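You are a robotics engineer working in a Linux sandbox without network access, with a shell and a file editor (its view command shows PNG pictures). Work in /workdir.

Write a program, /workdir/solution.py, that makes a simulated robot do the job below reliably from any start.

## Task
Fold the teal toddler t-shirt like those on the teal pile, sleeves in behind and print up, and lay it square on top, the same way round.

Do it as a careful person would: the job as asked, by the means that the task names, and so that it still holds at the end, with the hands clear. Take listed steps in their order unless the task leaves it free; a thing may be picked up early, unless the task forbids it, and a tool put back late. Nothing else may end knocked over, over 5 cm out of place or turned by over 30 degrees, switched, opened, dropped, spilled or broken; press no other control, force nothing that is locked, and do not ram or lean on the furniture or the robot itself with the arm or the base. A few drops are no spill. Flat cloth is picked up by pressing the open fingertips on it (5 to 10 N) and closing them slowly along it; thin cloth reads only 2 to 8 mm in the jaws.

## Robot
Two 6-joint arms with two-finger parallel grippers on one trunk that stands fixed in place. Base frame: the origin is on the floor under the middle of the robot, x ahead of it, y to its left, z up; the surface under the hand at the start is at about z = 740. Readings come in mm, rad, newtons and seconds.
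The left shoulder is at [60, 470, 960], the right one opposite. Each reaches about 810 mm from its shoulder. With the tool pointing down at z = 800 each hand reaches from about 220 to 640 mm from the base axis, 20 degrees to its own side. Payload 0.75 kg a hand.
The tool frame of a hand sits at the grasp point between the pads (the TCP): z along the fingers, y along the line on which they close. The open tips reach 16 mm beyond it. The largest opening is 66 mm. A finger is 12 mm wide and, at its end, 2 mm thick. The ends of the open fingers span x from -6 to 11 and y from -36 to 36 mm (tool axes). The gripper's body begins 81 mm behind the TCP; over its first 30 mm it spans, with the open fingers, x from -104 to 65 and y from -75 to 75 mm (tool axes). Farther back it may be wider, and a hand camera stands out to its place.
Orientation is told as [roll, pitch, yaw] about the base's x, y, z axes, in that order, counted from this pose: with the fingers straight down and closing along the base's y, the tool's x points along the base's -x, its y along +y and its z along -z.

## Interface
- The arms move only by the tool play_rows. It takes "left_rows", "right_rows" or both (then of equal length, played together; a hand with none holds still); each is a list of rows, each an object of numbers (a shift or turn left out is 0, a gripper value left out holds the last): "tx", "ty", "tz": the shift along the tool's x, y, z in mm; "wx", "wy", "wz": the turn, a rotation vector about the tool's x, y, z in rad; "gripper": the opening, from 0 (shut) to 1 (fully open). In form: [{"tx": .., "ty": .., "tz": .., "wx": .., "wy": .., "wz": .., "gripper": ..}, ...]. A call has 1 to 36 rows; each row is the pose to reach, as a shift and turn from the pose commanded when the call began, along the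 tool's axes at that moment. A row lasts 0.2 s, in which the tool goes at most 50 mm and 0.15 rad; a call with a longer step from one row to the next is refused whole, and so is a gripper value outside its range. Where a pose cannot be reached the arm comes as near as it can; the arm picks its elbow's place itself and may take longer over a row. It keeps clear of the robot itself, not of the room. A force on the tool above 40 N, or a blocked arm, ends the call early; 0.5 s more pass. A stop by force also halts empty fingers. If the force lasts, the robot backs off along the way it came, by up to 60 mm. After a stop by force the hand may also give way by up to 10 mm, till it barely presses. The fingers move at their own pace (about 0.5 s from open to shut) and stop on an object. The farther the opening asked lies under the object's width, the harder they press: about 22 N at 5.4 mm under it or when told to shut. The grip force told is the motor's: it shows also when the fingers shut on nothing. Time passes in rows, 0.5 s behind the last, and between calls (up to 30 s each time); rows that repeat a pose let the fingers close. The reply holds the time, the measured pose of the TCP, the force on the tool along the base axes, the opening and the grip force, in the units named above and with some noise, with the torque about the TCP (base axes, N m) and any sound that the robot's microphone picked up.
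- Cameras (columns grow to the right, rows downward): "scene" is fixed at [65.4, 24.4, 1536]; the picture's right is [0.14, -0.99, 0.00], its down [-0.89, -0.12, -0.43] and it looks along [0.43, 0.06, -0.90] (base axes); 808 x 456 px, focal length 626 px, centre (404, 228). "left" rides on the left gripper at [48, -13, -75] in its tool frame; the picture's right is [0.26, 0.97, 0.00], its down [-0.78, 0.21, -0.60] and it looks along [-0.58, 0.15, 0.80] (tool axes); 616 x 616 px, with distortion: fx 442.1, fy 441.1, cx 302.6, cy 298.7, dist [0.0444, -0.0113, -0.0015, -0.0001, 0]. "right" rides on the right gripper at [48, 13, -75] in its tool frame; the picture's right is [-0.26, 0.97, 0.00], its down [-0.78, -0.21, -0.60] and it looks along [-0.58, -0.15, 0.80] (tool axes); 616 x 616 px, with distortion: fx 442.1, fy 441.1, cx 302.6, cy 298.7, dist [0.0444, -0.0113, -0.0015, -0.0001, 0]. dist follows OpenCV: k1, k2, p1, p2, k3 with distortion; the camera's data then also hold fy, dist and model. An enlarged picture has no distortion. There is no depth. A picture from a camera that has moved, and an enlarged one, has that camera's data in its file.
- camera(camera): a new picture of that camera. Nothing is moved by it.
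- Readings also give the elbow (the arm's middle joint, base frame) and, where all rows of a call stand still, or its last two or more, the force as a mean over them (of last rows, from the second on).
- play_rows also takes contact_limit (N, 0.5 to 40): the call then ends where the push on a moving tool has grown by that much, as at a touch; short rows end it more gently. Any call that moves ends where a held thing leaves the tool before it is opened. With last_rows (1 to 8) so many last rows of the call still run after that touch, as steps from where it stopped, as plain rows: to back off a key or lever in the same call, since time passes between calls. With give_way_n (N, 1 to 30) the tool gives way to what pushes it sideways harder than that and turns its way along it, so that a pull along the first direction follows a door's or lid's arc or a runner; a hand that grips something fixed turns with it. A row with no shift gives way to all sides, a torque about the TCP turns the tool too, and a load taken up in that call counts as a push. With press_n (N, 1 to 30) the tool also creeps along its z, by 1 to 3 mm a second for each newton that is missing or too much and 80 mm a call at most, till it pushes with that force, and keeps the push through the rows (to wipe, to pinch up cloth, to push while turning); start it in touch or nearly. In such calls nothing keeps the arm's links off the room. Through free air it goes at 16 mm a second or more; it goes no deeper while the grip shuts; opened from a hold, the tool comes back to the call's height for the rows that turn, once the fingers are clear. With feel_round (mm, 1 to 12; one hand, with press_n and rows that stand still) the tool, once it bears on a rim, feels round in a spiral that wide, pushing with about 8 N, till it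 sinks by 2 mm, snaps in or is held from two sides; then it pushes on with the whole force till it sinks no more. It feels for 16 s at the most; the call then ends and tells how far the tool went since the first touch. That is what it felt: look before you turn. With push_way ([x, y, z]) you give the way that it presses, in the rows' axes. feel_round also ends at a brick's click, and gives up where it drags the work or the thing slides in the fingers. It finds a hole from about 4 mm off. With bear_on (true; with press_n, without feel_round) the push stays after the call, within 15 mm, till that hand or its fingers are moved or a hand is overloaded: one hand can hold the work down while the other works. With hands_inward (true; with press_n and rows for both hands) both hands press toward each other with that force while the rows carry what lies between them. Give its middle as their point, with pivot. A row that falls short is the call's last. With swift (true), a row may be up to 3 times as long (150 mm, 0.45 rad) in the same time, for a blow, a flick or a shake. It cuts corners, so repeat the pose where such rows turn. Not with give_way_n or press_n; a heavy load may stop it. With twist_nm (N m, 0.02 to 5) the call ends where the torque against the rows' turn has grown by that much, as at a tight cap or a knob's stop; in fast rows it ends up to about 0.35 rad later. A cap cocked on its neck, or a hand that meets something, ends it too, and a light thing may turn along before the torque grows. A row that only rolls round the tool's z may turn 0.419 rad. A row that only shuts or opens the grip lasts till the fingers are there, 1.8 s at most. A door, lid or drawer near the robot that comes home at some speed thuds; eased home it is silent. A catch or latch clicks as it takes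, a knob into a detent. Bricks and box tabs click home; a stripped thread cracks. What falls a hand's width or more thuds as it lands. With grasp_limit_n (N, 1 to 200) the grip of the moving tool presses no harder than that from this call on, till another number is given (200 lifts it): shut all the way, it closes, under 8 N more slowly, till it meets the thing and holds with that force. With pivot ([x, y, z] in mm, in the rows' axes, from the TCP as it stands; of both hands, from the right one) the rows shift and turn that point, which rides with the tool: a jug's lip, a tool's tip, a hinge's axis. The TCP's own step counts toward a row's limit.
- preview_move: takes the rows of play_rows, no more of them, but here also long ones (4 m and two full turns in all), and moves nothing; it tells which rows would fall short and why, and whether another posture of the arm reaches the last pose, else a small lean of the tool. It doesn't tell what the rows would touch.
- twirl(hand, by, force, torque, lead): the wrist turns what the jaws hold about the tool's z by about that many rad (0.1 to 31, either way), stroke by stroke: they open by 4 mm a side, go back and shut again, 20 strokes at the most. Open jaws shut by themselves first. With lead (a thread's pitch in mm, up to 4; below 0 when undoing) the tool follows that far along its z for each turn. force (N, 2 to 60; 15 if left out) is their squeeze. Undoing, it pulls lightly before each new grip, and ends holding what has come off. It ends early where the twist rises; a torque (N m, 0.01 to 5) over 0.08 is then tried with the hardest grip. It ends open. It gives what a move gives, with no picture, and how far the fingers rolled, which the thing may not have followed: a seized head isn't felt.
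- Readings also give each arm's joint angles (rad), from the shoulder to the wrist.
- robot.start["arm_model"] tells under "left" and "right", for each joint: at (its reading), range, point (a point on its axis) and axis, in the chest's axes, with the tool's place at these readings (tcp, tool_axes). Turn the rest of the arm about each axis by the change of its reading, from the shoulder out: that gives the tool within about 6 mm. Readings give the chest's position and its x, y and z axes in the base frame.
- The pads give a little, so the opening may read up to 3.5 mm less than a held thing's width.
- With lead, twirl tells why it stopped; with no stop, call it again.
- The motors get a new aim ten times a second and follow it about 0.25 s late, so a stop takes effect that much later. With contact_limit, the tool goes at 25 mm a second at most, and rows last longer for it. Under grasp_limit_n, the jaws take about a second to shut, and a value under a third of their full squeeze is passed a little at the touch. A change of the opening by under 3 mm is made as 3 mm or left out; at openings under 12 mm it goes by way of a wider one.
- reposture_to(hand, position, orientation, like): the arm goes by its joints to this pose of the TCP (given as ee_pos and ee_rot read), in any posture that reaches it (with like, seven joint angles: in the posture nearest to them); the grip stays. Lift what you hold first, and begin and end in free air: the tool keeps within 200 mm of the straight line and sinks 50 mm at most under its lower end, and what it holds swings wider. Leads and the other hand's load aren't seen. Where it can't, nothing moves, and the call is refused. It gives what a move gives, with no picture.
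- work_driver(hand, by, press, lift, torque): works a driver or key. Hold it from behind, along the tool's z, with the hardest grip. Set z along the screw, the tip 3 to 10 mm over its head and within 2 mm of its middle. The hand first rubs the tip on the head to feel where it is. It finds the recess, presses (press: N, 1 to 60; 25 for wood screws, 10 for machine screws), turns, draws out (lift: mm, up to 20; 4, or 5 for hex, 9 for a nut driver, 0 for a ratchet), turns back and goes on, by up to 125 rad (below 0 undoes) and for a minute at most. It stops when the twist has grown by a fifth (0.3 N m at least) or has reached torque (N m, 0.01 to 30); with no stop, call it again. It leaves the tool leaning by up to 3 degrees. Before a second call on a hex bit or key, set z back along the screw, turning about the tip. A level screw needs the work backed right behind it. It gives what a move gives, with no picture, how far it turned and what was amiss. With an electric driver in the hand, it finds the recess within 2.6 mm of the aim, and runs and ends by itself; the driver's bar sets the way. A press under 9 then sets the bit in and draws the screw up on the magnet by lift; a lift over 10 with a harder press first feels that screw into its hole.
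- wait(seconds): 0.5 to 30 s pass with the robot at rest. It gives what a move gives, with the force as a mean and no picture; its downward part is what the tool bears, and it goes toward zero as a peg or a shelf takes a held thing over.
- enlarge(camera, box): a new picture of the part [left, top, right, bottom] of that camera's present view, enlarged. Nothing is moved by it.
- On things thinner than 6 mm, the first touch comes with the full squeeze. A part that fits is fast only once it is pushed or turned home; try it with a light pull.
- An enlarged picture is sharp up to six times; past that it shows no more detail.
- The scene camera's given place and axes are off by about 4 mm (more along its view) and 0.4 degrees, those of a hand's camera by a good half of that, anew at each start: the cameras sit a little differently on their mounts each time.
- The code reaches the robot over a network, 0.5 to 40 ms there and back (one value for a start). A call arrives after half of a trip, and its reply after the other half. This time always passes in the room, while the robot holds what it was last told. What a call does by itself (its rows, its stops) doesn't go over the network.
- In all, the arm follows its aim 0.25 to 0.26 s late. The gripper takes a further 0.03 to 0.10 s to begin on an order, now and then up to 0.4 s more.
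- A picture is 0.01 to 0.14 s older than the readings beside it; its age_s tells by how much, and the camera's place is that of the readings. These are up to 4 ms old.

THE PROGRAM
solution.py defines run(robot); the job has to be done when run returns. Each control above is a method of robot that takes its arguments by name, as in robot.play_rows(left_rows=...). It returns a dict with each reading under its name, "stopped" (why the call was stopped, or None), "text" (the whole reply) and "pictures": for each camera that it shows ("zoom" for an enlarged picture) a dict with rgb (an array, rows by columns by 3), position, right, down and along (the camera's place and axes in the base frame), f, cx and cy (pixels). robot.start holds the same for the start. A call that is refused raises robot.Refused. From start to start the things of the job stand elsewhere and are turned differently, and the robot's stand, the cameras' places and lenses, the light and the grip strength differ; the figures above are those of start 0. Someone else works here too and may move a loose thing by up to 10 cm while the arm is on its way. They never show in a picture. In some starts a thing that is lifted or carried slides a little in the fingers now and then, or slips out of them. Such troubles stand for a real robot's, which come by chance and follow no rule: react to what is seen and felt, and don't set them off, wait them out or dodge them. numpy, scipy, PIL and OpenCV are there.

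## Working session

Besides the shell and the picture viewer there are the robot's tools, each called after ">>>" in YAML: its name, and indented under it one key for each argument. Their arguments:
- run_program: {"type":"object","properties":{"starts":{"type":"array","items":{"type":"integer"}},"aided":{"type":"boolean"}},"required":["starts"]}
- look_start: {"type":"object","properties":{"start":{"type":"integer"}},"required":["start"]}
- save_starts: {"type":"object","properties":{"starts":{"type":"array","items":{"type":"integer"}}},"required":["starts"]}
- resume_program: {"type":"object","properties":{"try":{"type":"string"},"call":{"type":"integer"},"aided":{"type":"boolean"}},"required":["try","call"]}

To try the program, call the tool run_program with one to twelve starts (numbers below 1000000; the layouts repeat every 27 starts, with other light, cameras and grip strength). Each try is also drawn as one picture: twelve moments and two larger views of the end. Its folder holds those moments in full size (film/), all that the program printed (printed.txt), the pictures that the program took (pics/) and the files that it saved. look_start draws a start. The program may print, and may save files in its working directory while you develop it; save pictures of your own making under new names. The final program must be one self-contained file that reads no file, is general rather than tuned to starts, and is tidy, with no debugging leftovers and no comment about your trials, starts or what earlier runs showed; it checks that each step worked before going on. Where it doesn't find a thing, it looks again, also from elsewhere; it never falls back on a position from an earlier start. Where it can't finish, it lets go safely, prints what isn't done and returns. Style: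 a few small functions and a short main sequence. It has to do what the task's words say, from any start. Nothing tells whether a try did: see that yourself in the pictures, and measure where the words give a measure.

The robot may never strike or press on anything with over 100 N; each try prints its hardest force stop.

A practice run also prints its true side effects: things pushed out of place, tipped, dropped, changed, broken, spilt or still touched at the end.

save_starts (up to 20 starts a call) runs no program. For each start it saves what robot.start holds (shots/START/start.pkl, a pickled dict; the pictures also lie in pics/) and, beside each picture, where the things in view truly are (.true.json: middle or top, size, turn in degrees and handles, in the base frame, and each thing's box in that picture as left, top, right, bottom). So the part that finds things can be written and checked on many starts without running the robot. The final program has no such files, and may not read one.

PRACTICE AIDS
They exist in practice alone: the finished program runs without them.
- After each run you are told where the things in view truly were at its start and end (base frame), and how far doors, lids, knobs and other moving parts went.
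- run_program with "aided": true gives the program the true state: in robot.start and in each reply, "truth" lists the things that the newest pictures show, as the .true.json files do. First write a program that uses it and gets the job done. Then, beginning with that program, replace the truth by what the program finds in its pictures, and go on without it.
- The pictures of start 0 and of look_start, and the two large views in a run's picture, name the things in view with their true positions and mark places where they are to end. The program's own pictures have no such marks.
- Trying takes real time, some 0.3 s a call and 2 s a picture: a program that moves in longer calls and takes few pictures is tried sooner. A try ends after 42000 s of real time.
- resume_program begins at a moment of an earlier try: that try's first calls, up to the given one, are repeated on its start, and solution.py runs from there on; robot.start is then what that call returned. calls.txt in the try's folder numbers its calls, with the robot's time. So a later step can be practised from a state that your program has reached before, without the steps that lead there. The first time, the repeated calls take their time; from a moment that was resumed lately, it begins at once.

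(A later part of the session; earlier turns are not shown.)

>>> run_program:
  starts: [81,82,83,84,85,86,87,88,89,90,91,92]
  aided: true

```text
start 81: the program ran to its end; ended at 205 s after 157 calls; force stops 0; side effects: pressed pile was pushed out of place; picture: runs/027_start81/film.png
truly, at the start (base frame, mm): teal toddler t-shirt middle [439.0, 88.0, 742.0], its own corners (two of the hem, then the upper outer ends) [[215.0, -33.0, 742.0], [256.0, 265.0, 743.0], [570.0, 303.0, 743.0], [508.0, -153.0, 743.0]], the middle of its top edge [617.0, 64.0, 742.0], 100% lying open; folded teal t-shirt middle [376.0, -301.0, 770.0], turned -104.0 degrees; folded teal t-shirt middle [381.0, -298.0, 750.0], turned -107.0 degrees
truly, at the end (base frame, mm): teal toddler t-shirt middle [321.0, -146.0, 787.0], its own corners (two of the hem, then the upper outer ends) [[436.0, -55.0, 803.0], [450.0, -144.0, 802.0], [330.0, -108.0, 815.0], [204.0, -123.0, 741.0]], the middle of its top edge [316.0, -247.0, 803.0], 39% lying open; folded teal t-shirt middle [356.0, -128.0, 770.0], turned -83.0 degrees; folded teal t-shirt middle [367.0, -131.0, 750.0], turned -84.0 degrees
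The pile is not back in its place: the pile with the shirt on it is not to be seen

start 82: the program ran to its end; ended at 183 s after 124 calls; force stops 0; side effects: none; picture: runs/027_start82/film.png
truly, at the start (base frame, mm): teal toddler t-shirt middle [433.0, 64.0, 742.0], its own corners (two of the hem, then the upper outer ends) [[233.0, -93.0, 742.0], [223.0, 208.0, 743.0], [526.0, 298.0, 743.0], [542.0, -162.0, 743.0]], the middle of its top edge [613.0, 70.0, 742.0], 100% lying open; folded teal t-shirt middle [320.0, -409.0, 770.0], turned -94.0 degrees; folded teal t-shirt middle [325.0, -404.0, 750.0], turned -96.0 degrees
truly, at the end (base frame, mm): teal toddler t-shirt middle [299.0, -425.0, 781.0], its own corners (two of the hem, then the upper outer ends) [[398.0, -363.0, 794.0], [417.0, -460.0, 799.0], [311.0, -428.0, 795.0], [174.0, -317.0, 742.0]], the middle of its top edge [277.0, -518.0, 761.0], 40% lying open; folded teal t-shirt middle [348.0, -401.0, 770.0], turned -97.0 degrees; folded teal t-shirt middle [350.0, -404.0, 750.0], turned -97.0 degrees

start 83: the program ran to its end; ended at 158 s after 108 calls; force stops 0; side effects: none; picture: runs/027_start83/film.png
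truly, at the start (base frame, mm): teal toddler t-shirt middle [454.0, 43.0, 742.0], its own corners (two of the hem, then the upper outer ends) [[244.0, -101.0, 742.0], [254.0, 200.0, 743.0], [562.0, 270.0, 743.0], [548.0, -190.0, 743.0]], the middle of its top edge [634.0, 37.0, 742.0], 100% lying open; folded teal t-shirt middle [424.0, -363.0, 770.0], turned -79.0 degrees; folded teal t-shirt middle [429.0, -354.0, 750.0], turned -82.0 degrees
truly, at the end (base frame, mm): teal toddler t-shirt middle [395.0, -384.0, 791.0], its own corners (two of the hem, then the upper outer ends) [[496.0, -249.0, 752.0], [521.0, -425.0, 795.0], [396.0, -361.0, 807.0], [356.0, -278.0, 759.0]], the middle of its top edge [387.0, -476.0, 814.0], 38% lying open; folded teal t-shirt middle [431.0, -375.0, 770.0], turned -84.0 degrees; folded teal t-shirt middle [435.0, -365.0, 750.0], turned -84.0 degrees

start 84: the program ran to its end; ended at 163 s after 113 calls; force stops 0; side effects: none; picture: runs/027_start84/film.png
truly, at the start (base frame, mm): teal toddler t-shirt middle [435.0, -54.0, 742.0], its own corners (two of the hem, then the upper outer ends) [[220.0, -191.0, 742.0], [241.0, 110.0, 742.0], [551.0, 168.0, 743.0], [520.0, -291.0, 743.0]], the middle of its top edge [614.0, -67.0, 742.0], 100% lying open; folded teal t-shirt middle [339.0, -520.0, 770.0], turned -61.0 degrees; folded teal t-shirt middle [339.0, -513.0, 750.0], turned -63.0 degrees
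truly, at the end (base frame, mm): teal toddler t-shirt middle [328.0, -544.0, 793.0], its own corners (two of the hem, then the upper outer ends) [[388.0, -420.0, 765.0], [430.0, -551.0, 799.0], [329.0, -532.0, 790.0], [331.0, -548.0, 786.0]], the middle of its top edge [401.0, -506.0, 799.0], 31% lying open; folded teal t-shirt middle [335.0, -551.0, 770.0], turned -62.0 degrees; folded teal t-shirt middle [334.0, -540.0, 750.0], turned -66.0 degrees

start 85: the program ran to its end; ended at 225 s after 167 calls; force stops 0; side effects: none; picture: runs/027_start85/film.png
truly, at the start (base frame, mm): teal toddler t-shirt middle [442.0, 28.0, 742.0], its own corners (two of the hem, then the upper outer ends) [[244.0, -132.0, 742.0], [230.0, 169.0, 743.0], [532.0, 263.0, 743.0], [554.0, -197.0, 743.0]], the middle of its top edge [622.0, 37.0, 742.0], 100% lying open; folded teal t-shirt middle [357.0, -430.0, 770.0], turned -92.0 degrees; folded teal t-shirt middle [363.0, -425.0, 750.0], turned -95.0 degrees
truly, at the end (base frame, mm): teal toddler t-shirt middle [317.0, -453.0, 787.0], its own corners (two of the hem, then the upper outer ends) [[430.0, -373.0, 814.0], [248.0, -420.0, 816.0], [274.0, -489.0, 810.0], [302.0, -507.0, 823.0]], the middle of its top edge [317.0, -528.0, 742.0], 28% lying open; folded teal t-shirt middle [356.0, -414.0, 770.0], turned -95.0 degrees; folded teal t-shirt middle [364.0, -418.0, 750.0], turned -95.0 degrees
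The pile is not back in its place: the pile with the shirt on it is not to be seen

start 86: the program ran to its end; ended at 183 s after 142 calls; force stops 0; side effects: pressed pile was pushed out of place; picture: runs/027_start86/film.png
truly, at the start (base frame, mm): teal toddler t-shirt middle [438.0, 50.0, 742.0], its own corners (two of the hem, then the upper outer ends) [[217.0, -77.0, 742.0], [251.0, 222.0, 742.0], [564.0, 267.0, 743.0], [512.0, -191.0, 743.0]], the middle of its top edge [617.0, 29.0, 742.0], 100% lying open; folded teal t-shirt middle [454.0, -429.0, 770.0], turned -81.0 degrees; folded teal t-shirt middle [459.0, -420.0, 750.0], turned -84.0 degrees
truly, at the end (base frame, mm): teal toddler t-shirt middle [322.0, -188.0, 783.0], its own corners (two of the hem, then the upper outer ends) [[373.0, -37.0, 790.0], [230.0, -184.0, 790.0], [346.0, -206.0, 812.0], [287.0, -221.0, 821.0]], the middle of its top edge [374.0, -283.0, 742.0], 30% lying open; folded teal t-shirt middle [348.0, -131.0, 770.0], turned -66.0 degrees; folded teal t-shirt middle [358.0, -136.0, 750.0], turned -69.0 degrees
The pile is not back in its place: the pile with the shirt on it is not to be seen

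start 87: the program ran to its end; ended at 78 s after 54 calls; force stops 0; side effects: none; picture: runs/027_start87/film.png
truly, at the start (base frame, mm): teal toddler t-shirt middle [413.0, -26.0, 742.0], its own corners (two of the hem, then the upper outer ends) [[187.0, -142.0, 742.0], [234.0, 155.0, 742.0], [549.0, 186.0, 743.0], [477.0, -269.0, 743.0]], the middle of its top edge [591.0, -54.0, 742.0], 100% lying open; folded teal t-shirt middle [439.0, -407.0, 770.0], turned -62.0 degrees; folded teal t-shirt middle [440.0, -399.0, 750.0], turned -64.0 degrees
truly, at the end (base frame, mm): teal toddler t-shirt middle [479.0, 2.0, 746.0], its own corners (two of the hem, then the upper outer ends) [[272.0, -48.0, 747.0], [291.0, 107.0, 747.0], [560.0, -25.0, 753.0], [587.0, 19.0, 755.0]], the middle of its top edge [653.0, -19.0, 742.0], 59% lying open; folded teal t-shirt middle [439.0, -407.0, 770.0], turned -62.0 degrees; folded teal t-shirt middle [440.0, -399.0, 750.0], turned -64.0 degrees
The shirt is not folded and on the pile: the cloth's edge is not where it was

start 88: the program ran to its end; ended at 192 s after 137 calls; force stops 0; side effects: none; picture: runs/027_start88/film.png
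truly, at the start (base frame, mm): teal toddler t-shirt middle [454.0, 135.0, 742.0], its own corners (two of the hem, then the upper outer ends) [[307.0, -72.0, 742.0], [213.0, 214.0, 743.0], [479.0, 385.0, 743.0], [622.0, -53.0, 743.0]], the middle of its top edge [626.0, 191.0, 742.0], 100% lying open; folded teal t-shirt middle [421.0, -275.0, 770.0], turned -58.0 degrees; folded teal t-shirt middle [422.0, -269.0, 750.0], turned -61.0 degrees
truly, at the end (base frame, mm): teal toddler t-shirt middle [381.0, -223.0, 778.0], its own corners (two of the hem, then the upper outer ends) [[466.0, -185.0, 799.0], [505.0, -292.0, 796.0], [332.0, -201.0, 745.0], [394.0, -180.0, 759.0]], the middle of its top edge [322.0, -163.0, 742.0], 33% lying open; folded teal t-shirt middle [443.0, -269.0, 770.0], turned -52.0 degrees; folded teal t-shirt middle [448.0, -275.0, 750.0], turned -54.0 degrees

start 89: the program ran to its end; ended at 157 s after 112 calls; force stops 0; side effects: none; picture: runs/027_start89/film.png
truly, at the start (base frame, mm): teal toddler t-shirt middle [420.0, 64.0, 742.0], its own corners (two of the hem, then the upper outer ends) [[191.0, -46.0, 742.0], [246.0, 250.0, 742.0], [561.0, 272.0, 743.0], [477.0, -181.0, 743.0]], the middle of its top edge [597.0, 31.0, 742.0], 100% lying open; folded teal t-shirt middle [368.0, -359.0, 770.0], turned -86.0 degrees; folded teal t-shirt middle [374.0, -353.0, 750.0], turned -89.0 degrees
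truly, at the end (base frame, mm): teal toddler t-shirt middle [357.0, -355.0, 799.0], its own corners (two of the hem, then the upper outer ends) [[453.0, -298.0, 791.0], [449.0, -399.0, 787.0], [348.0, -327.0, 815.0], [377.0, -398.0, 801.0]], the middle of its top edge [435.0, -358.0, 792.0], 25% lying open; folded teal t-shirt middle [369.0, -359.0, 770.0], turned -89.0 degrees; folded teal t-shirt middle [377.0, -360.0, 750.0], turned -89.0 degrees

start 90: the program ran to its end; ended at 159 s after 109 calls; force stops 0; side effects: none; picture: runs/027_start90/film.png
truly, at the start (base frame, mm): teal toddler t-shirt middle [438.0, 72.0, 742.0], its own corners (two of the hem, then the upper outer ends) [[192.0, 8.0, 742.0], [303.0, 288.0, 742.0], [617.0, 249.0, 743.0], [448.0, -179.0, 743.0]], the middle of its top edge [606.0, 6.0, 742.0], 100% lying open
truly, at the end (base frame, mm): teal toddler t-shirt middle [456.0, -383.0, 796.0], its own corners (two of the hem, then the upper outer ends) [[532.0, -304.0, 800.0], [585.0, -373.0, 794.0], [461.0, -349.0, 823.0], [406.0, -289.0, 755.0]], the middle of its top edge [468.0, -443.0, 829.0], 31% lying open; folded teal t-shirt middle [473.0, -368.0, 770.0], turned -70.0 degrees; folded teal t-shirt middle [475.0, -362.0, 750.0], turned -71.0 degrees

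start 91: the program ran to its end; ended at 103 s after 66 calls; force stops 3, the hardest at 61 N; side effects: none; picture: runs/027_start91/film.png
truly, at the start (base frame, mm): teal toddler t-shirt middle [444.0, 47.0, 742.0], its own corners (two of the hem, then the upper outer ends) [[303.0, -165.0, 742.0], [201.0, 118.0, 742.0], [461.0, 298.0, 743.0], [618.0, -135.0, 743.0]], the middle of its top edge [614.0, 108.0, 742.0], 100% lying open; folded teal t-shirt middle [440.0, -383.0, 770.0], turned -74.0 degrees; folded teal t-shirt middle [443.0, -372.0, 750.0], turned -76.0 degrees
truly, at the end (base frame, mm): teal toddler t-shirt middle [457.0, -15.0, 746.0], its own corners (two of the hem, then the upper outer ends) [[282.0, -118.0, 749.0], [256.0, 35.0, 757.0], [540.0, -10.0, 756.0], [541.0, 44.0, 758.0]], the middle of its top edge [632.0, 7.0, 742.0], 59% lying open; folded teal t-shirt middle [440.0, -383.0, 770.0], turned -74.0 degrees; folded teal t-shirt middle [443.0, -372.0, 750.0], turned -76.0 degrees
The shirt is not folded and on the pile: stopped in row 2 (right hand): the force on the tool passed its limit at 59 N (the readings are from after the stop); the commanded pose is now the measured one

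start 92: the program ran to its end; ended at 205 s after 143 calls; force stops 0; side effects: pressed pile was pushed out of place; picture: runs/027_start92/film.png
truly, at the start (base frame, mm): teal toddler t-shirt middle [437.0, 115.0, 742.0], its own corners (two of the hem, then the upper outer ends) [[239.0, -45.0, 742.0], [225.0, 256.0, 742.0], [527.0, 350.0, 743.0], [549.0, -110.0, 743.0]], the middle of its top edge [617.0, 124.0, 742.0], 100% lying open; folded teal t-shirt middle [446.0, -387.0, 770.0], turned -96.0 degrees
truly, at the end (base frame, mm): teal toddler t-shirt middle [320.0, -183.0, 797.0], its own corners (two of the hem, then the upper outer ends) [[348.0, -58.0, 809.0], [434.0, -163.0, 803.0], [310.0, -148.0, 815.0], [267.0, -159.0, 822.0]], the middle of its top edge [371.0, -245.0, 813.0], 31% lying open; folded teal t-shirt middle [334.0, -138.0, 770.0], turned -63.0 degrees; folded teal t-shirt middle [344.0, -142.0, 750.0], turned -67.0 degrees
The pile is not back in its place: a place is out of reach
```

```bash
cd /workdir; python3 dev/g.py 027 all 'fold_in_half,turn_round,lay_on_pile' 6 320 150
```

```text
(no output)
```

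View /workdir/m.png

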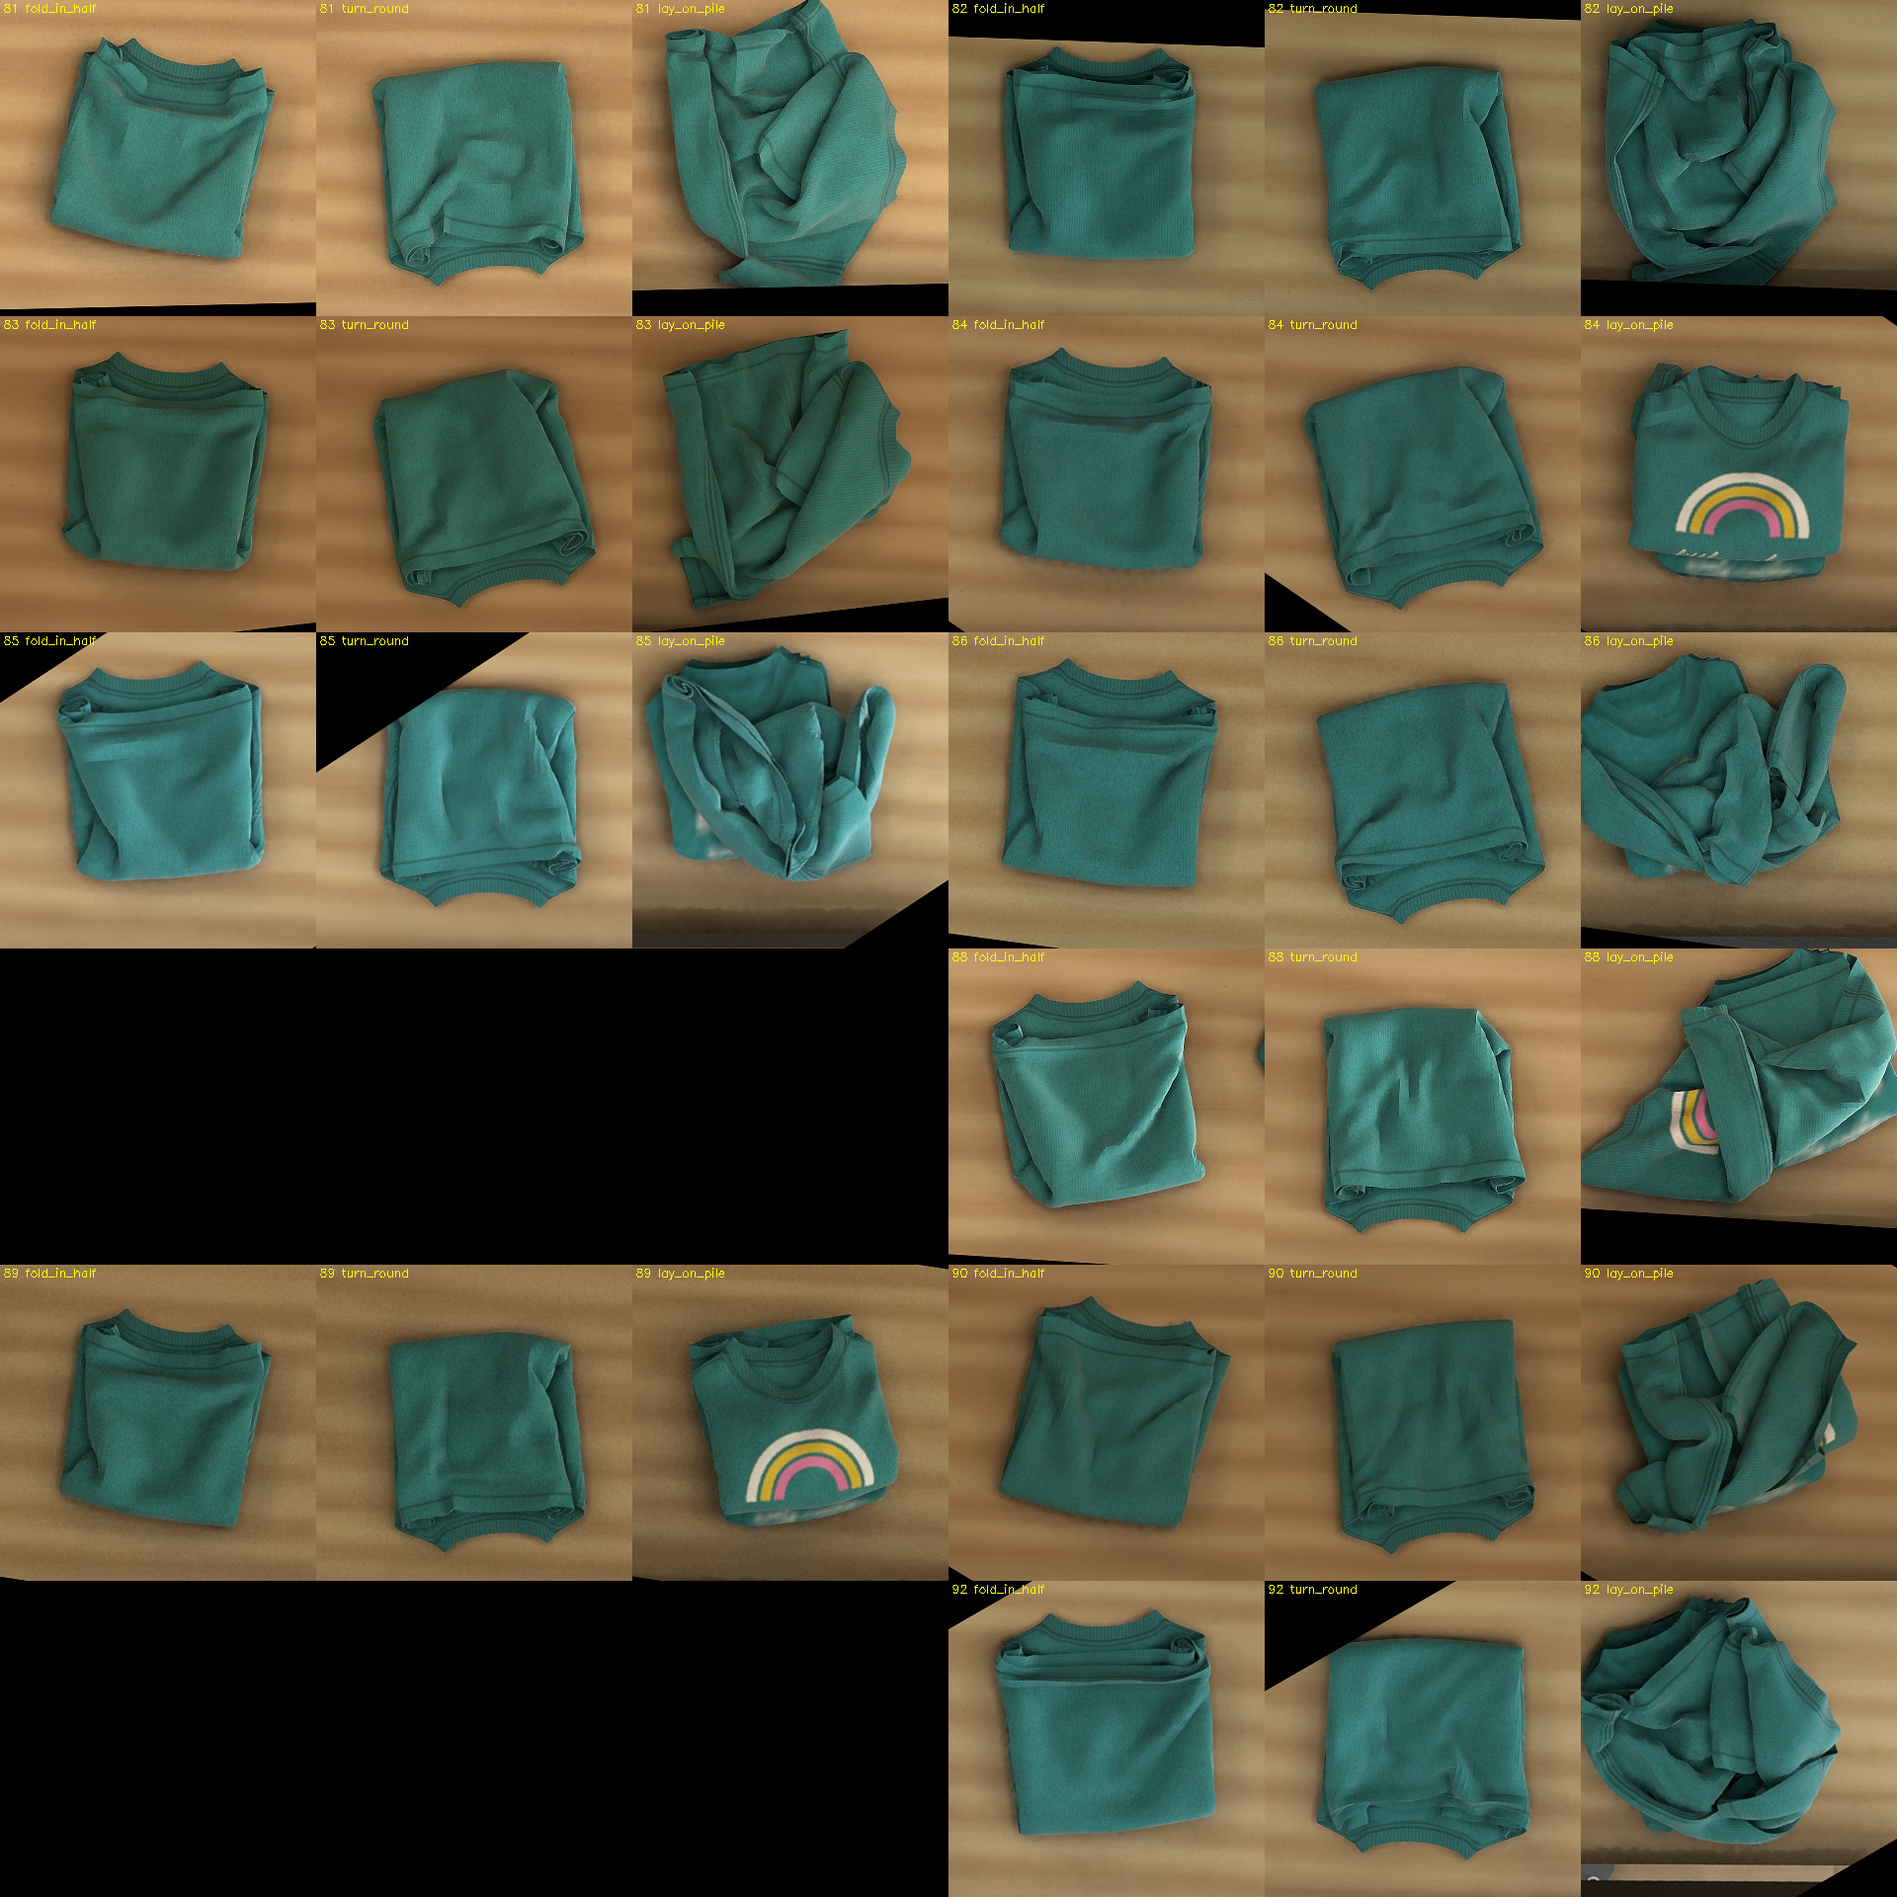

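```bash
cd /workdir; grep -h "lay_on_pile" runs/027_start8[1-6]/log.txt | grep "t=" | cut -c1-200; echo; grep -A12 "fold_in_half.see" runs/027_start87/log.txt | cut -c1-200 | head -40; echo; grep -B6 -A3 TROUBLE runs/027_start91/log.txt | cut -c1-260 | head -50; python3 dev/g.py 027 82,83,84,85 '*_l_lay*pinch,*_l_snap.lay*pinch,*_l_snap.lay*carry:0,*_r_lay*pinch,*_r_snap.lay*pinch,*_r_snap.lay*carry:0' 6 320 150
```

```text
#81 t=123.9 lay_on_pile.take_near_end.pinch L [307 197 774] e=[3 2 6] F=[-3  3  5] g=42.9/0 R [324  47 774] e=[ 2 -1  5] F=[-5 -8  4] g=42.6/0  
#85 t=126.6 lay_on_pile.take_near_end.pinch L [305 194 728] e=[ 8 -4 15] F=[-9 10 26] g=42.3/0 R [322  50 728] e=[ 3  4 14] F=[-5 -9 10] g=42.3/0  
#86 t=127.5 lay_on_pile.take_near_end.pinch R [322  50 723] e=[ 5  7 19] F=[-4 -8 13] g=42.0/0  
#87 t=129.3 lay_on_pile.take_near_end.pinch L [326 196 728] e=[ 4 -7 16] F=[-12   6  20] g=5.1/18 R [342  52 723] e=[-2  9 19] F=[-10 -12  11] g=7.2/7  
#91 t=132.7 lay_on_pile.carry L [370 199 967] e=[ -2   1 -13] F=[  0   0 -10] g=4.8/17 R [384  58 967] e=[  0  -1 -23] F=[ 0  0 -6] g=6.3/4  
#95 t=138.0 lay_on_pile.carry L [248 -76 967] e=[3 3 0] F=[-4 14 -3] g=4.8/17 R [ 269 -216  967] e=[-1  2 -3] F=[ 6  8 -1] g=6.3/5  
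#99 t=142.5 lay_on_pile.carry L [400 -53 795] e=[1 2 1] F=[-15  19   1] g=4.8/18 R [ 421 -194  795] e=[-3  4  7] F=[-10  -5   1] g=6.3/5  
#103 t=144.7 lay_on_pile.release L [425 -45 857] e=[ -2   6 -28] F=[-1  2 -7] g=22.8/0 R [ 448 -195  857] e=[ -5   2 -13] F=[ 1  1 -7] g=24.3/0  
#77 t=122.8 lay_on_pile.take_near_end.pinch L [293 196 774] e=[ 4 -2  7] F=[ 2 -1  5] g=42.5/0 R [315  53 774] e=[ 2 -2  4] F=[-3 -7  3] g=41.1/0  
#81 t=125.1 lay_on_pile.take_near_end.pinch L [299 195 728] e=[ 6 -6 17] F=[-10  11  25] g=42.2/0 R [321  50 728] e=[ 3  5 17] F=[ -8 -13  13] g=40.7/0  
#82 t=126.8 lay_on_pile.take_near_end.pinch L [320 197 728] e=[  4 -11  18] F=[-13   7  24] g=7.4/7 R [341  52 728] e=[-2  9 18] F=[-11 -13  13] g=7.8/6  
#86 t=130.4 lay_on_pile.carry L [366 197 974] e=[ -1   1 -12] F=[-2  0 -8] g=3.3/32 R [381  58 974] e=[  0   0 -26] F=[ 0 -1 -7] g=4.4/33  
#90 t=135.5 lay_on_pile.carry L [244 -60 974] e=[ 2  2 -1] F=[-7 20 -7] g=3.3/33 R [ 243 -200  974] e=[ 2  2 -2] F=[7 9 0] g=4.4/33  
#94 t=140.2 lay_on_pile.carry L [405 -59 795] e=[-2  1  0] F=[-17  22   0] g=3.3/33 R [ 404 -198  795] e=[-3  2  3] F=[-10  -6   2] g=4.4/33  
#98 t=147.0 lay_on_pile.release L [431 -53 857] e=[ -4   4 -26] F=[-4  4 -7] g=21.5/0 R [ 430 -203  857] e=[ -5  -1 -14] F=[-1  0 -8] g=22.6/0  
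#73 t=115.0 lay_on_pile.take_near_end.pinch L [308 170 774] e=[2 0 7] F=[-1  3  5] g=43.2/0 R [337  22 774] e=[ 2 -1  5] F=[-4 -7  3] g=40.7/0  
#77 t=117.2 lay_on_pile.take_near_end.pinch L [310 177 728] e=[ 7 -7 18] F=[-9  8 24] g=42.8/0 R [334  27 728] e=[ 5  3 15] F=[ -7 -12  11] g=40.3/0  
#78 t=118.9 lay_on_pile.take_near_end.pinch L [331 181 728] e=[  5 -11  19] F=[-12   5  23] g=8.3/6 R [355  32 728] e=[-1  8 15] F=[ -9 -12  11] g=7.6/8  
#82 t=122.4 lay_on_pile.carry L [370 186 975] e=[ -3   1 -12] F=[ 1 -1 -7] g=6.8/2 R [398  43 975] e=[ -1   0 -23] F=[ 0  1 -7] g=6.5/4  
#86 t=127.4 lay_on_pile.carry L [252 -82 975] e=[1 1 2] F=[-7 22 -6] g=6.8/3 R [ 285 -224  975] e=[ 1  2 -2] F=[8 8 0] g=6.5/5  
#90 t=132.1 lay_on_pile.carry L [408 -40 795] e=[-2  0  4] F=[-15  18   2] g=7.2/3 R [ 441 -181  795] e=[-2  3  3] F=[-11  -5   2] g=6.5/5  
#94 t=135.4 lay_on_pile.release L [432 -28 857] e=[ -5   4 -28] F=[ 0  0 -6] g=25.2/0 R [ 468 -179  857] e=[ -5   0 -16] F=[ 0  0 -7] g=24.5/0  
#78 t=116.9 lay_on_pile.take_near_end.pinch L [301 184 774] e=[ 2 -2  7] F=[0 1 4] g=43.0/0 R [337  28 774] e=[ 1 -4 -1] F=[ -6 -11   3] g=42.6/0  
#82 t=119.5 lay_on_pile.take_near_end.pinch L [299 185 728] e=[ 8 -8 14] F=[-5  5 18] g=42.6/0 R [336  35 728] e=[ 5  3 14] F=[ -8 -13  15] g=42.3/0  
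#83 t=121.3 lay_on_pile.take_near_end.pinch L [319 190 728] e=[  0 -10  15] F=[-11   5  18] g=5.3/22 R [356  40 728] e=[ 2  6 14] F=[-12 -13  14] g=4.1/33  
#87 t=124.9 lay_on_pile.carry L [360 194 977] e=[ -3   1 -10] F=[-1  0 -8] g=4.6/20 R [396  49 977] e=[  0   1 -22] F=[18 24  4] g=3.9/33  
#91 t=130.2 lay_on_pile.carry L [232 -58 977] e=[3 2 4] F=[-6 19 -7] g=4.1/33 R [ 230 -207  977] e=[ 1  4 -2] F=[6 8 1] g=3.9/34  
#95 t=134.8 lay_on_pile.carry L [396 -60 795] e=[-2 -2  4] F=[-16  22   1] g=4.1/33 R [ 394 -210  795] e=[-2 -1  3] F=[-10  -5   2] g=3.9/33  
#99 t=136.9 lay_on_pile.release L [422 -56 857] e=[ -5   1 -21] F=[  8 -11  -4] g=22.3/0 R [ 420 -215  857] e=[ -4  -1 -12] F=[-2 -1 -8] g=22.1/0  
#77 t=121.0 lay_on_pile.take_near_end.pinch L [310 201 774] e=[ 5 -3  8] F=[ 3 -2  6] g=33.8/0 R [300  48 774] e=[ 2 -3  4] F=[-5 -9  3] g=33.8/0  
#81 t=123.4 lay_on_pile.take_near_end.pinch L [301 212 728] e=[ 8 -8 16] F=[-7  5 22] g=33.4/0 R [290  62 728] e=[ 6  7 21] F=[ -7 -14  17] g=33.8/0  
#82 t=124.9 lay_on_pile.take_near_end.pinch L [319 212 728] e=[  5 -10  17] F=[-14   6  24] g=5.3/18 R [308  61 728] e=[ 0 10 23] F=[-10 -14  16] g=0.0/0  
#90 t=133.7 lay_on_pile.take_near_end.pinch L [326 199 774] e=[ 1 -3  6] F=[-4  3  4] g=36.5/0 R [314  50 774] e=[ 1 -2  5] F=[ -6 -13   4] g=36.1/0  
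#94 t=136.4 lay_on_pile.take_near_end.pinch L [320 208 728] e=[ 11 -11  16] F=[-4  4 21] g=34.2/0 R [308  53 728] e=[ 7  7 22] F=[ -6 -12  17] g=35.7/0  
#95 t=138.0 lay_on_pile.take_near_end.pinch L [337 208 728] e=[  6 -12  18] F=[-16   7  26] g=6.1/16 R [325  53 728] e=[ 1 11 24] F=[ -9 -12  16] g=2.7/26  
#99 t=141.5 lay_on_pile.carry L [374 202 977] e=[ -2   0 -13] F=[-2  1 -8] g=4.6/27 R [371  53 977] e=[  1  -1 -23] F=[-1 -1 -6] g=1.9/27  
#103 t=146.9 lay_on_pile.carry L [241 -76 977] e=[0 2 2] F=[-7 21 -7] g=4.6/27 R [ 264 -222  977] e=[ 1  1 -2] F=[7 8 1] g=1.9/27  
#107 t=151.6 lay_on_pile.carry L [403 -49 795] e=[-1  0  4] F=[-16  20   1] g=4.9/27 R [ 426 -196  795] e=[-1  1  4] F=[-13  -6   2] g=1.9/27  
#111 t=153.8 lay_on_pile.release L [428 -40 867] e=[ -3   2 -20] F=[-5  5 -6] g=22.8/0 R [ 452 -196  867] e=[ -5  -1 -16] F=[ 0 -1 -7] g=19.8/0  
#73 t=106.9 lay_on_pile.take_near_end.pinch L [310 187 774] e=[ 4 -2  8] F=[ 2 -1  6] g=34.9/0 R [338  33 774] e=[ 4 -2  6] F=[-5 -9  3] g=33.9/0  
#77 t=109.2 lay_on_pile.take_near_end.pinch L [306 198 728] e=[ 9 -8 19] F=[-8  9 27] g=34.6/0 R [333  37 728] e=[ 7  4 20] F=[ -8 -14  16] g=33.9/0  
#78 t=110.7 lay_on_pile.take_near_end.pinch L [323 201 728] e=[  6 -12  20] F=[-13   5  25] g=2.9/11 R [350  40 728] e=[ 2  8 21] F=[-12 -16  14] g=1.9/15  
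#82 t=114.6 lay_on_pile.carry L [366 204 986] e=[ -2   1 -12] F=[ 2 -1 -7] g=2.2/9 R [393  49 986] e=[  0   2 -21] F=[12 18  2] g=1.9/14  
#86 t=120.4 lay_on_pile.carry L [ 225 -101  986] e=[0 1 0] F=[-6 23 -8] g=2.2/8 R [ 285 -245  986] e=[ 2  2 -3] F=[10  8  0] g=1.9/14  
#90 t=125.3 lay_on_pile.carry L [383 -30 795] e=[-1  1  3] F=[-12  15   2] g=1.9/7 R [ 443 -174  795] e=[-1  1  4] F=[-13  -8   2] g=1.9/14  
#94 t=127.6 lay_on_pile.release L [405 -15 867] e=[ -3   3 -24] F=[-1  0 -7] g=19.8/0 R [ 469 -168  867] e=[ -6  -1 -17] F=[-2 -1 -7] g=19.8/0  

#32 pic scene fold_in_half.see teal t:[479.0, 2.0, 746.0],None c=[[272.0, -48.0, 747.0], [291.0, 107.0, 747.0]] n=[653.0, -19.0, 742.0] folded:[439.0, -407.0, 770.0],-62.0 folded:[440.0, -399.0, 750.0
   find shirt with both sleeves in [1. 1.] exp [287.  31.] -7 -> [287.  31.] -7.5 size [388. 185.]
   edge 3.6
   edge -1.0
   edge 4.0
   edge -1.2
#33 t=55.7 fold_in_half.take_near_end.pinch L [309 116 762] e=[2 0 7] F=[-1  3  5] g=34.4/0 R [286 -57 762] e=[ 2 -3  4] F=[-3 -7  4] g=34.6/0  
#34 pic scene fold_in_half.take_near_end.pinch.check_unmoved teal t:[479.0, 2.0, 746.0],None c=[[272.0, -48.0, 747.0], [291.0, 107.0, 747.0]] n=[653.0, -19.0, 742.0] folded:[440.0, -399.0, 750.0],-64.
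   find shirt with both sleeves in [0.86 1.  ] exp [287.  31.] -7 -> [287.  30.] -7.3 size [388. 184.]
#35 pic left fold_in_half.take_near_end.pinch
   edge -0.0
   edge 13.2
#36 pic right fold_in_half.take_near_end.pinch
--
#39 pic scene fold_in_half.see teal t:[479.0, 2.0, 746.0],None c=[[272.0, -48.0, 747.0], [291.0, 107.0, 747.0]] n=[653.0, -19.0, 742.0] folded:[439.0, -407.0, 770.0],-62.0 folded:[440.0, -399.0, 750.0
   find shirt with both sleeves in [1. 1.] exp [287.  31.] -7 -> [287.  31.] -7.5 size [388. 185.]
   edge 3.6
   edge -1.0
   edge 4.0
   edge -1.2
#40 t=63.4 fold_in_half.take_near_end.pinch L [309 116 762] e=[ 1 -1  8] F=[-3  3  4] g=34.4/0 R [286 -57 762] e=[ 2 -3  4] F=[-4 -8  4] g=33.7/0  
#41 pic scene fold_in_half.take_near_end.pinch.check_unmoved teal t:[479.0, 2.0, 746.0],None c=[[272.0, -48.0, 747.0], [291.0, 107.0, 747.0]] n=[653.0, -19.0, 742.0] folded:[440.0, -399.0, 750.0],-64.
   find shirt with both sleeves in [0.85 1.  ] exp [287.  31.] -7 -> [287.  30.] -7.3 size [388. 184.]
#42 pic left fold_in_half.take_near_end.pinch
   edge -0.2
   edge 13.0
#43 pic right fold_in_half.take_near_end.pinch
--
#46 pic scene fold_in_half.see teal t:[479.0, 2.0, 746.0],None c=[[272.0, -48.0, 747.0], [291.0, 107.0, 747.0]] n=[653.0, -19.0, 742.0] folded:[439.0, -407.0, 770.0],-62.0 folded:[440.0, -399.0, 750.0
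   find shirt with both sleeves in [1. 1.] exp [287.  31.] -7 -> [287.  31.] -7.5 size [388. 185.]
   edge 3.7
   edge -1.0
   edge 4.0
   edge -1.2
#47 t=71.3 fold_in_half.take_near_end.pinch L [309 116 762] e=[2 0 6] F=[-2  4  5] g=34.4/0 R [286 -57 762] e=[ 4 -1  5] F=[-2 -4  5] g=34.7/0  
#48 pic scene fold_in_half.take_near_end.pinch.check_unmoved teal t:[479.0, 2.0, 746.0],None c=[[272.0, -48.0, 747.0], [291.0, 107.0, 747.0]] n=[653.0, -19.0, 742.0] folded:[440.0, -399.0, 750.0],-64.
   find shirt with both sleeves in [0.86 1.  ] exp [287.  31.] -7 -> [287.  30.] -7.3 size [388. 184.]
#49 pic left fold_in_half.take_near_end.pinch
   edge -0.4
   edge 13.0

   edge -1.4
#40 pic right fold_in_half.take_near_end.pinch
   edge 12.9
   edge 1.2
#41 t=65.9 fold_in_half.take_near_end.pinch L [266  53 728] e=[ 2 -2  9] F=[-5  9 10] g=34.7/0 R [ 304 -138  728] e=[ 4  5 16] F=[-4 -9 30] g=34.4/3  
#42 t=66.8 fold_in_half.take_near_end.pinch L [266  53 723] e=[ 4 -5 14] F=[-5  9 15] g=34.4/0  
TROUBLE fold_in_half.take_near_end.pinch stopped in row 2 (right hand): the force on the tool passed its limit at 51 N (the readings are from after the stop); the commanded pose is now the measured one
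#43 t=67.6 fold_in_half.take_near_end.pinch L [282  56 723] e=[-11  -9  14] F=[2 1 1] g=16.2/0 R [ 321 -135  728] e=[-14   3  17] F=[1 1 1] g=32.2/0 stopped in row 2 (right hand): the force on the tool passed its limit at 51 N (the readings are from after the 
#44 t=70.1 let_go L [272  47 890] e=[ -4   3 -14] F=[ 0  0 -6] g=30.0/0 R [ 307 -132  890] e=[ -3  -5 -12] F=[-1 -2 -7] g=30.0/0  
#46 pic scene fold_in_half.see teal t:[468.0, -10.0, 746.0],None c=[[291.0, -118.0, 747.0], [261.0, 37.0, 757.0]] n=[643.0, 15.0, 742.0] folded:[440.0, -383.0, 770.0],-74.0 folded:[443.0, -372.0, 750.0],-76.0
--
   edge -0.8
   edge -0.5
#50 pic right fold_in_half.take_near_end.pinch
   edge 12.1
   edge 1.8
#51 t=77.9 fold_in_half.take_near_end.pinch L [268  48 728] e=[-1 -2  9] F=[-5  8 11] g=34.7/0 R [ 300 -138  728] e=[ 3  3 16] F=[ -5 -12  32] g=34.7/4  
TROUBLE fold_in_half.take_near_end.pinch stopped in row 2 (right hand): the force on the tool passed its limit at 61 N (the readings are from after the stop); the commanded pose is now the measured one
#52 t=78.7 fold_in_half.take_near_end.pinch L [284  51 728] e=[-16  -5   9] F=[-2  3  2] g=16.8/0 R [ 317 -135  728] e=[-13   1  16] F=[4 3 0] g=29.7/0 stopped in row 2 (right hand): the force on the tool passed its limit at 61 N (the readings are from after t
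#53 t=85.6 let_go L [268  45 890] e=[ -2   3 -14] F=[ 0  0 -7] g=29.7/0 R [ 303 -133  890] e=[ -4  -4 -12] F=[ 0 -1 -7] g=30.5/0  
#55 pic scene fold_in_half.see teal t:[463.0, -12.0, 746.0],None c=[[290.0, -117.0, 750.0], [262.0, 34.0, 756.0]] n=[639.0, 11.0, 742.0] folded:[440.0, -383.0, 770.0],-74.0 folded:[443.0, -372.0, 750.0],-76.0
--
   edge -0.3
#59 pic right fold_in_half.take_near_end.pinch
   edge 12.3
   edge 0.5
#60 t=92.8 fold_in_half.take_near_end.pinch L [263  46 728] e=[ 1 -1  9] F=[-3  9 10] g=35.6/0 R [ 299 -138  728] e=[ 1  3 16] F=[ -3 -13  34] g=36.4/5  
#61 t=93.7 fold_in_half.take_near_end.pinch L [263  46 723] e=[ 3 -4 14] F=[-6  9 15] g=35.3/0  
TROUBLE fold_in_half.take_near_end.pinch stopped in row 2 (right hand): the force on the tool passed its limit at 59 N (the readings are from after the stop); the commanded pose is now the measured one
#62 t=94.5 fold_in_half.take_near_end.pinch L [280  49 723] e=[-12  -8  14] F=[-1  2  1] g=16.8/0 R [ 315 -134  728] e=[-18  -1  16] F=[-1  0  1] g=32.5/0 stopped in row 2 (right hand): the force on the tool passed its limit at 59 N (the readings are from afte
#63 t=97.6 let_go L [267  41 890] e=[ -3   4 -14] F=[ 0  0 -8] g=30.5/0 R [ 297 -135  890] e=[ -4  -4 -10] F=[-1  0 -8] g=30.0/0  
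#65 t=101.9 let_go L [340 400 950] e=[-3 -1 -5] F=[ 3 -1 -2] g=30.5/0 R [ 340 -400  950] e=[-2  1 -6] F=[ 2  2 -6] g=30.0/0  
```

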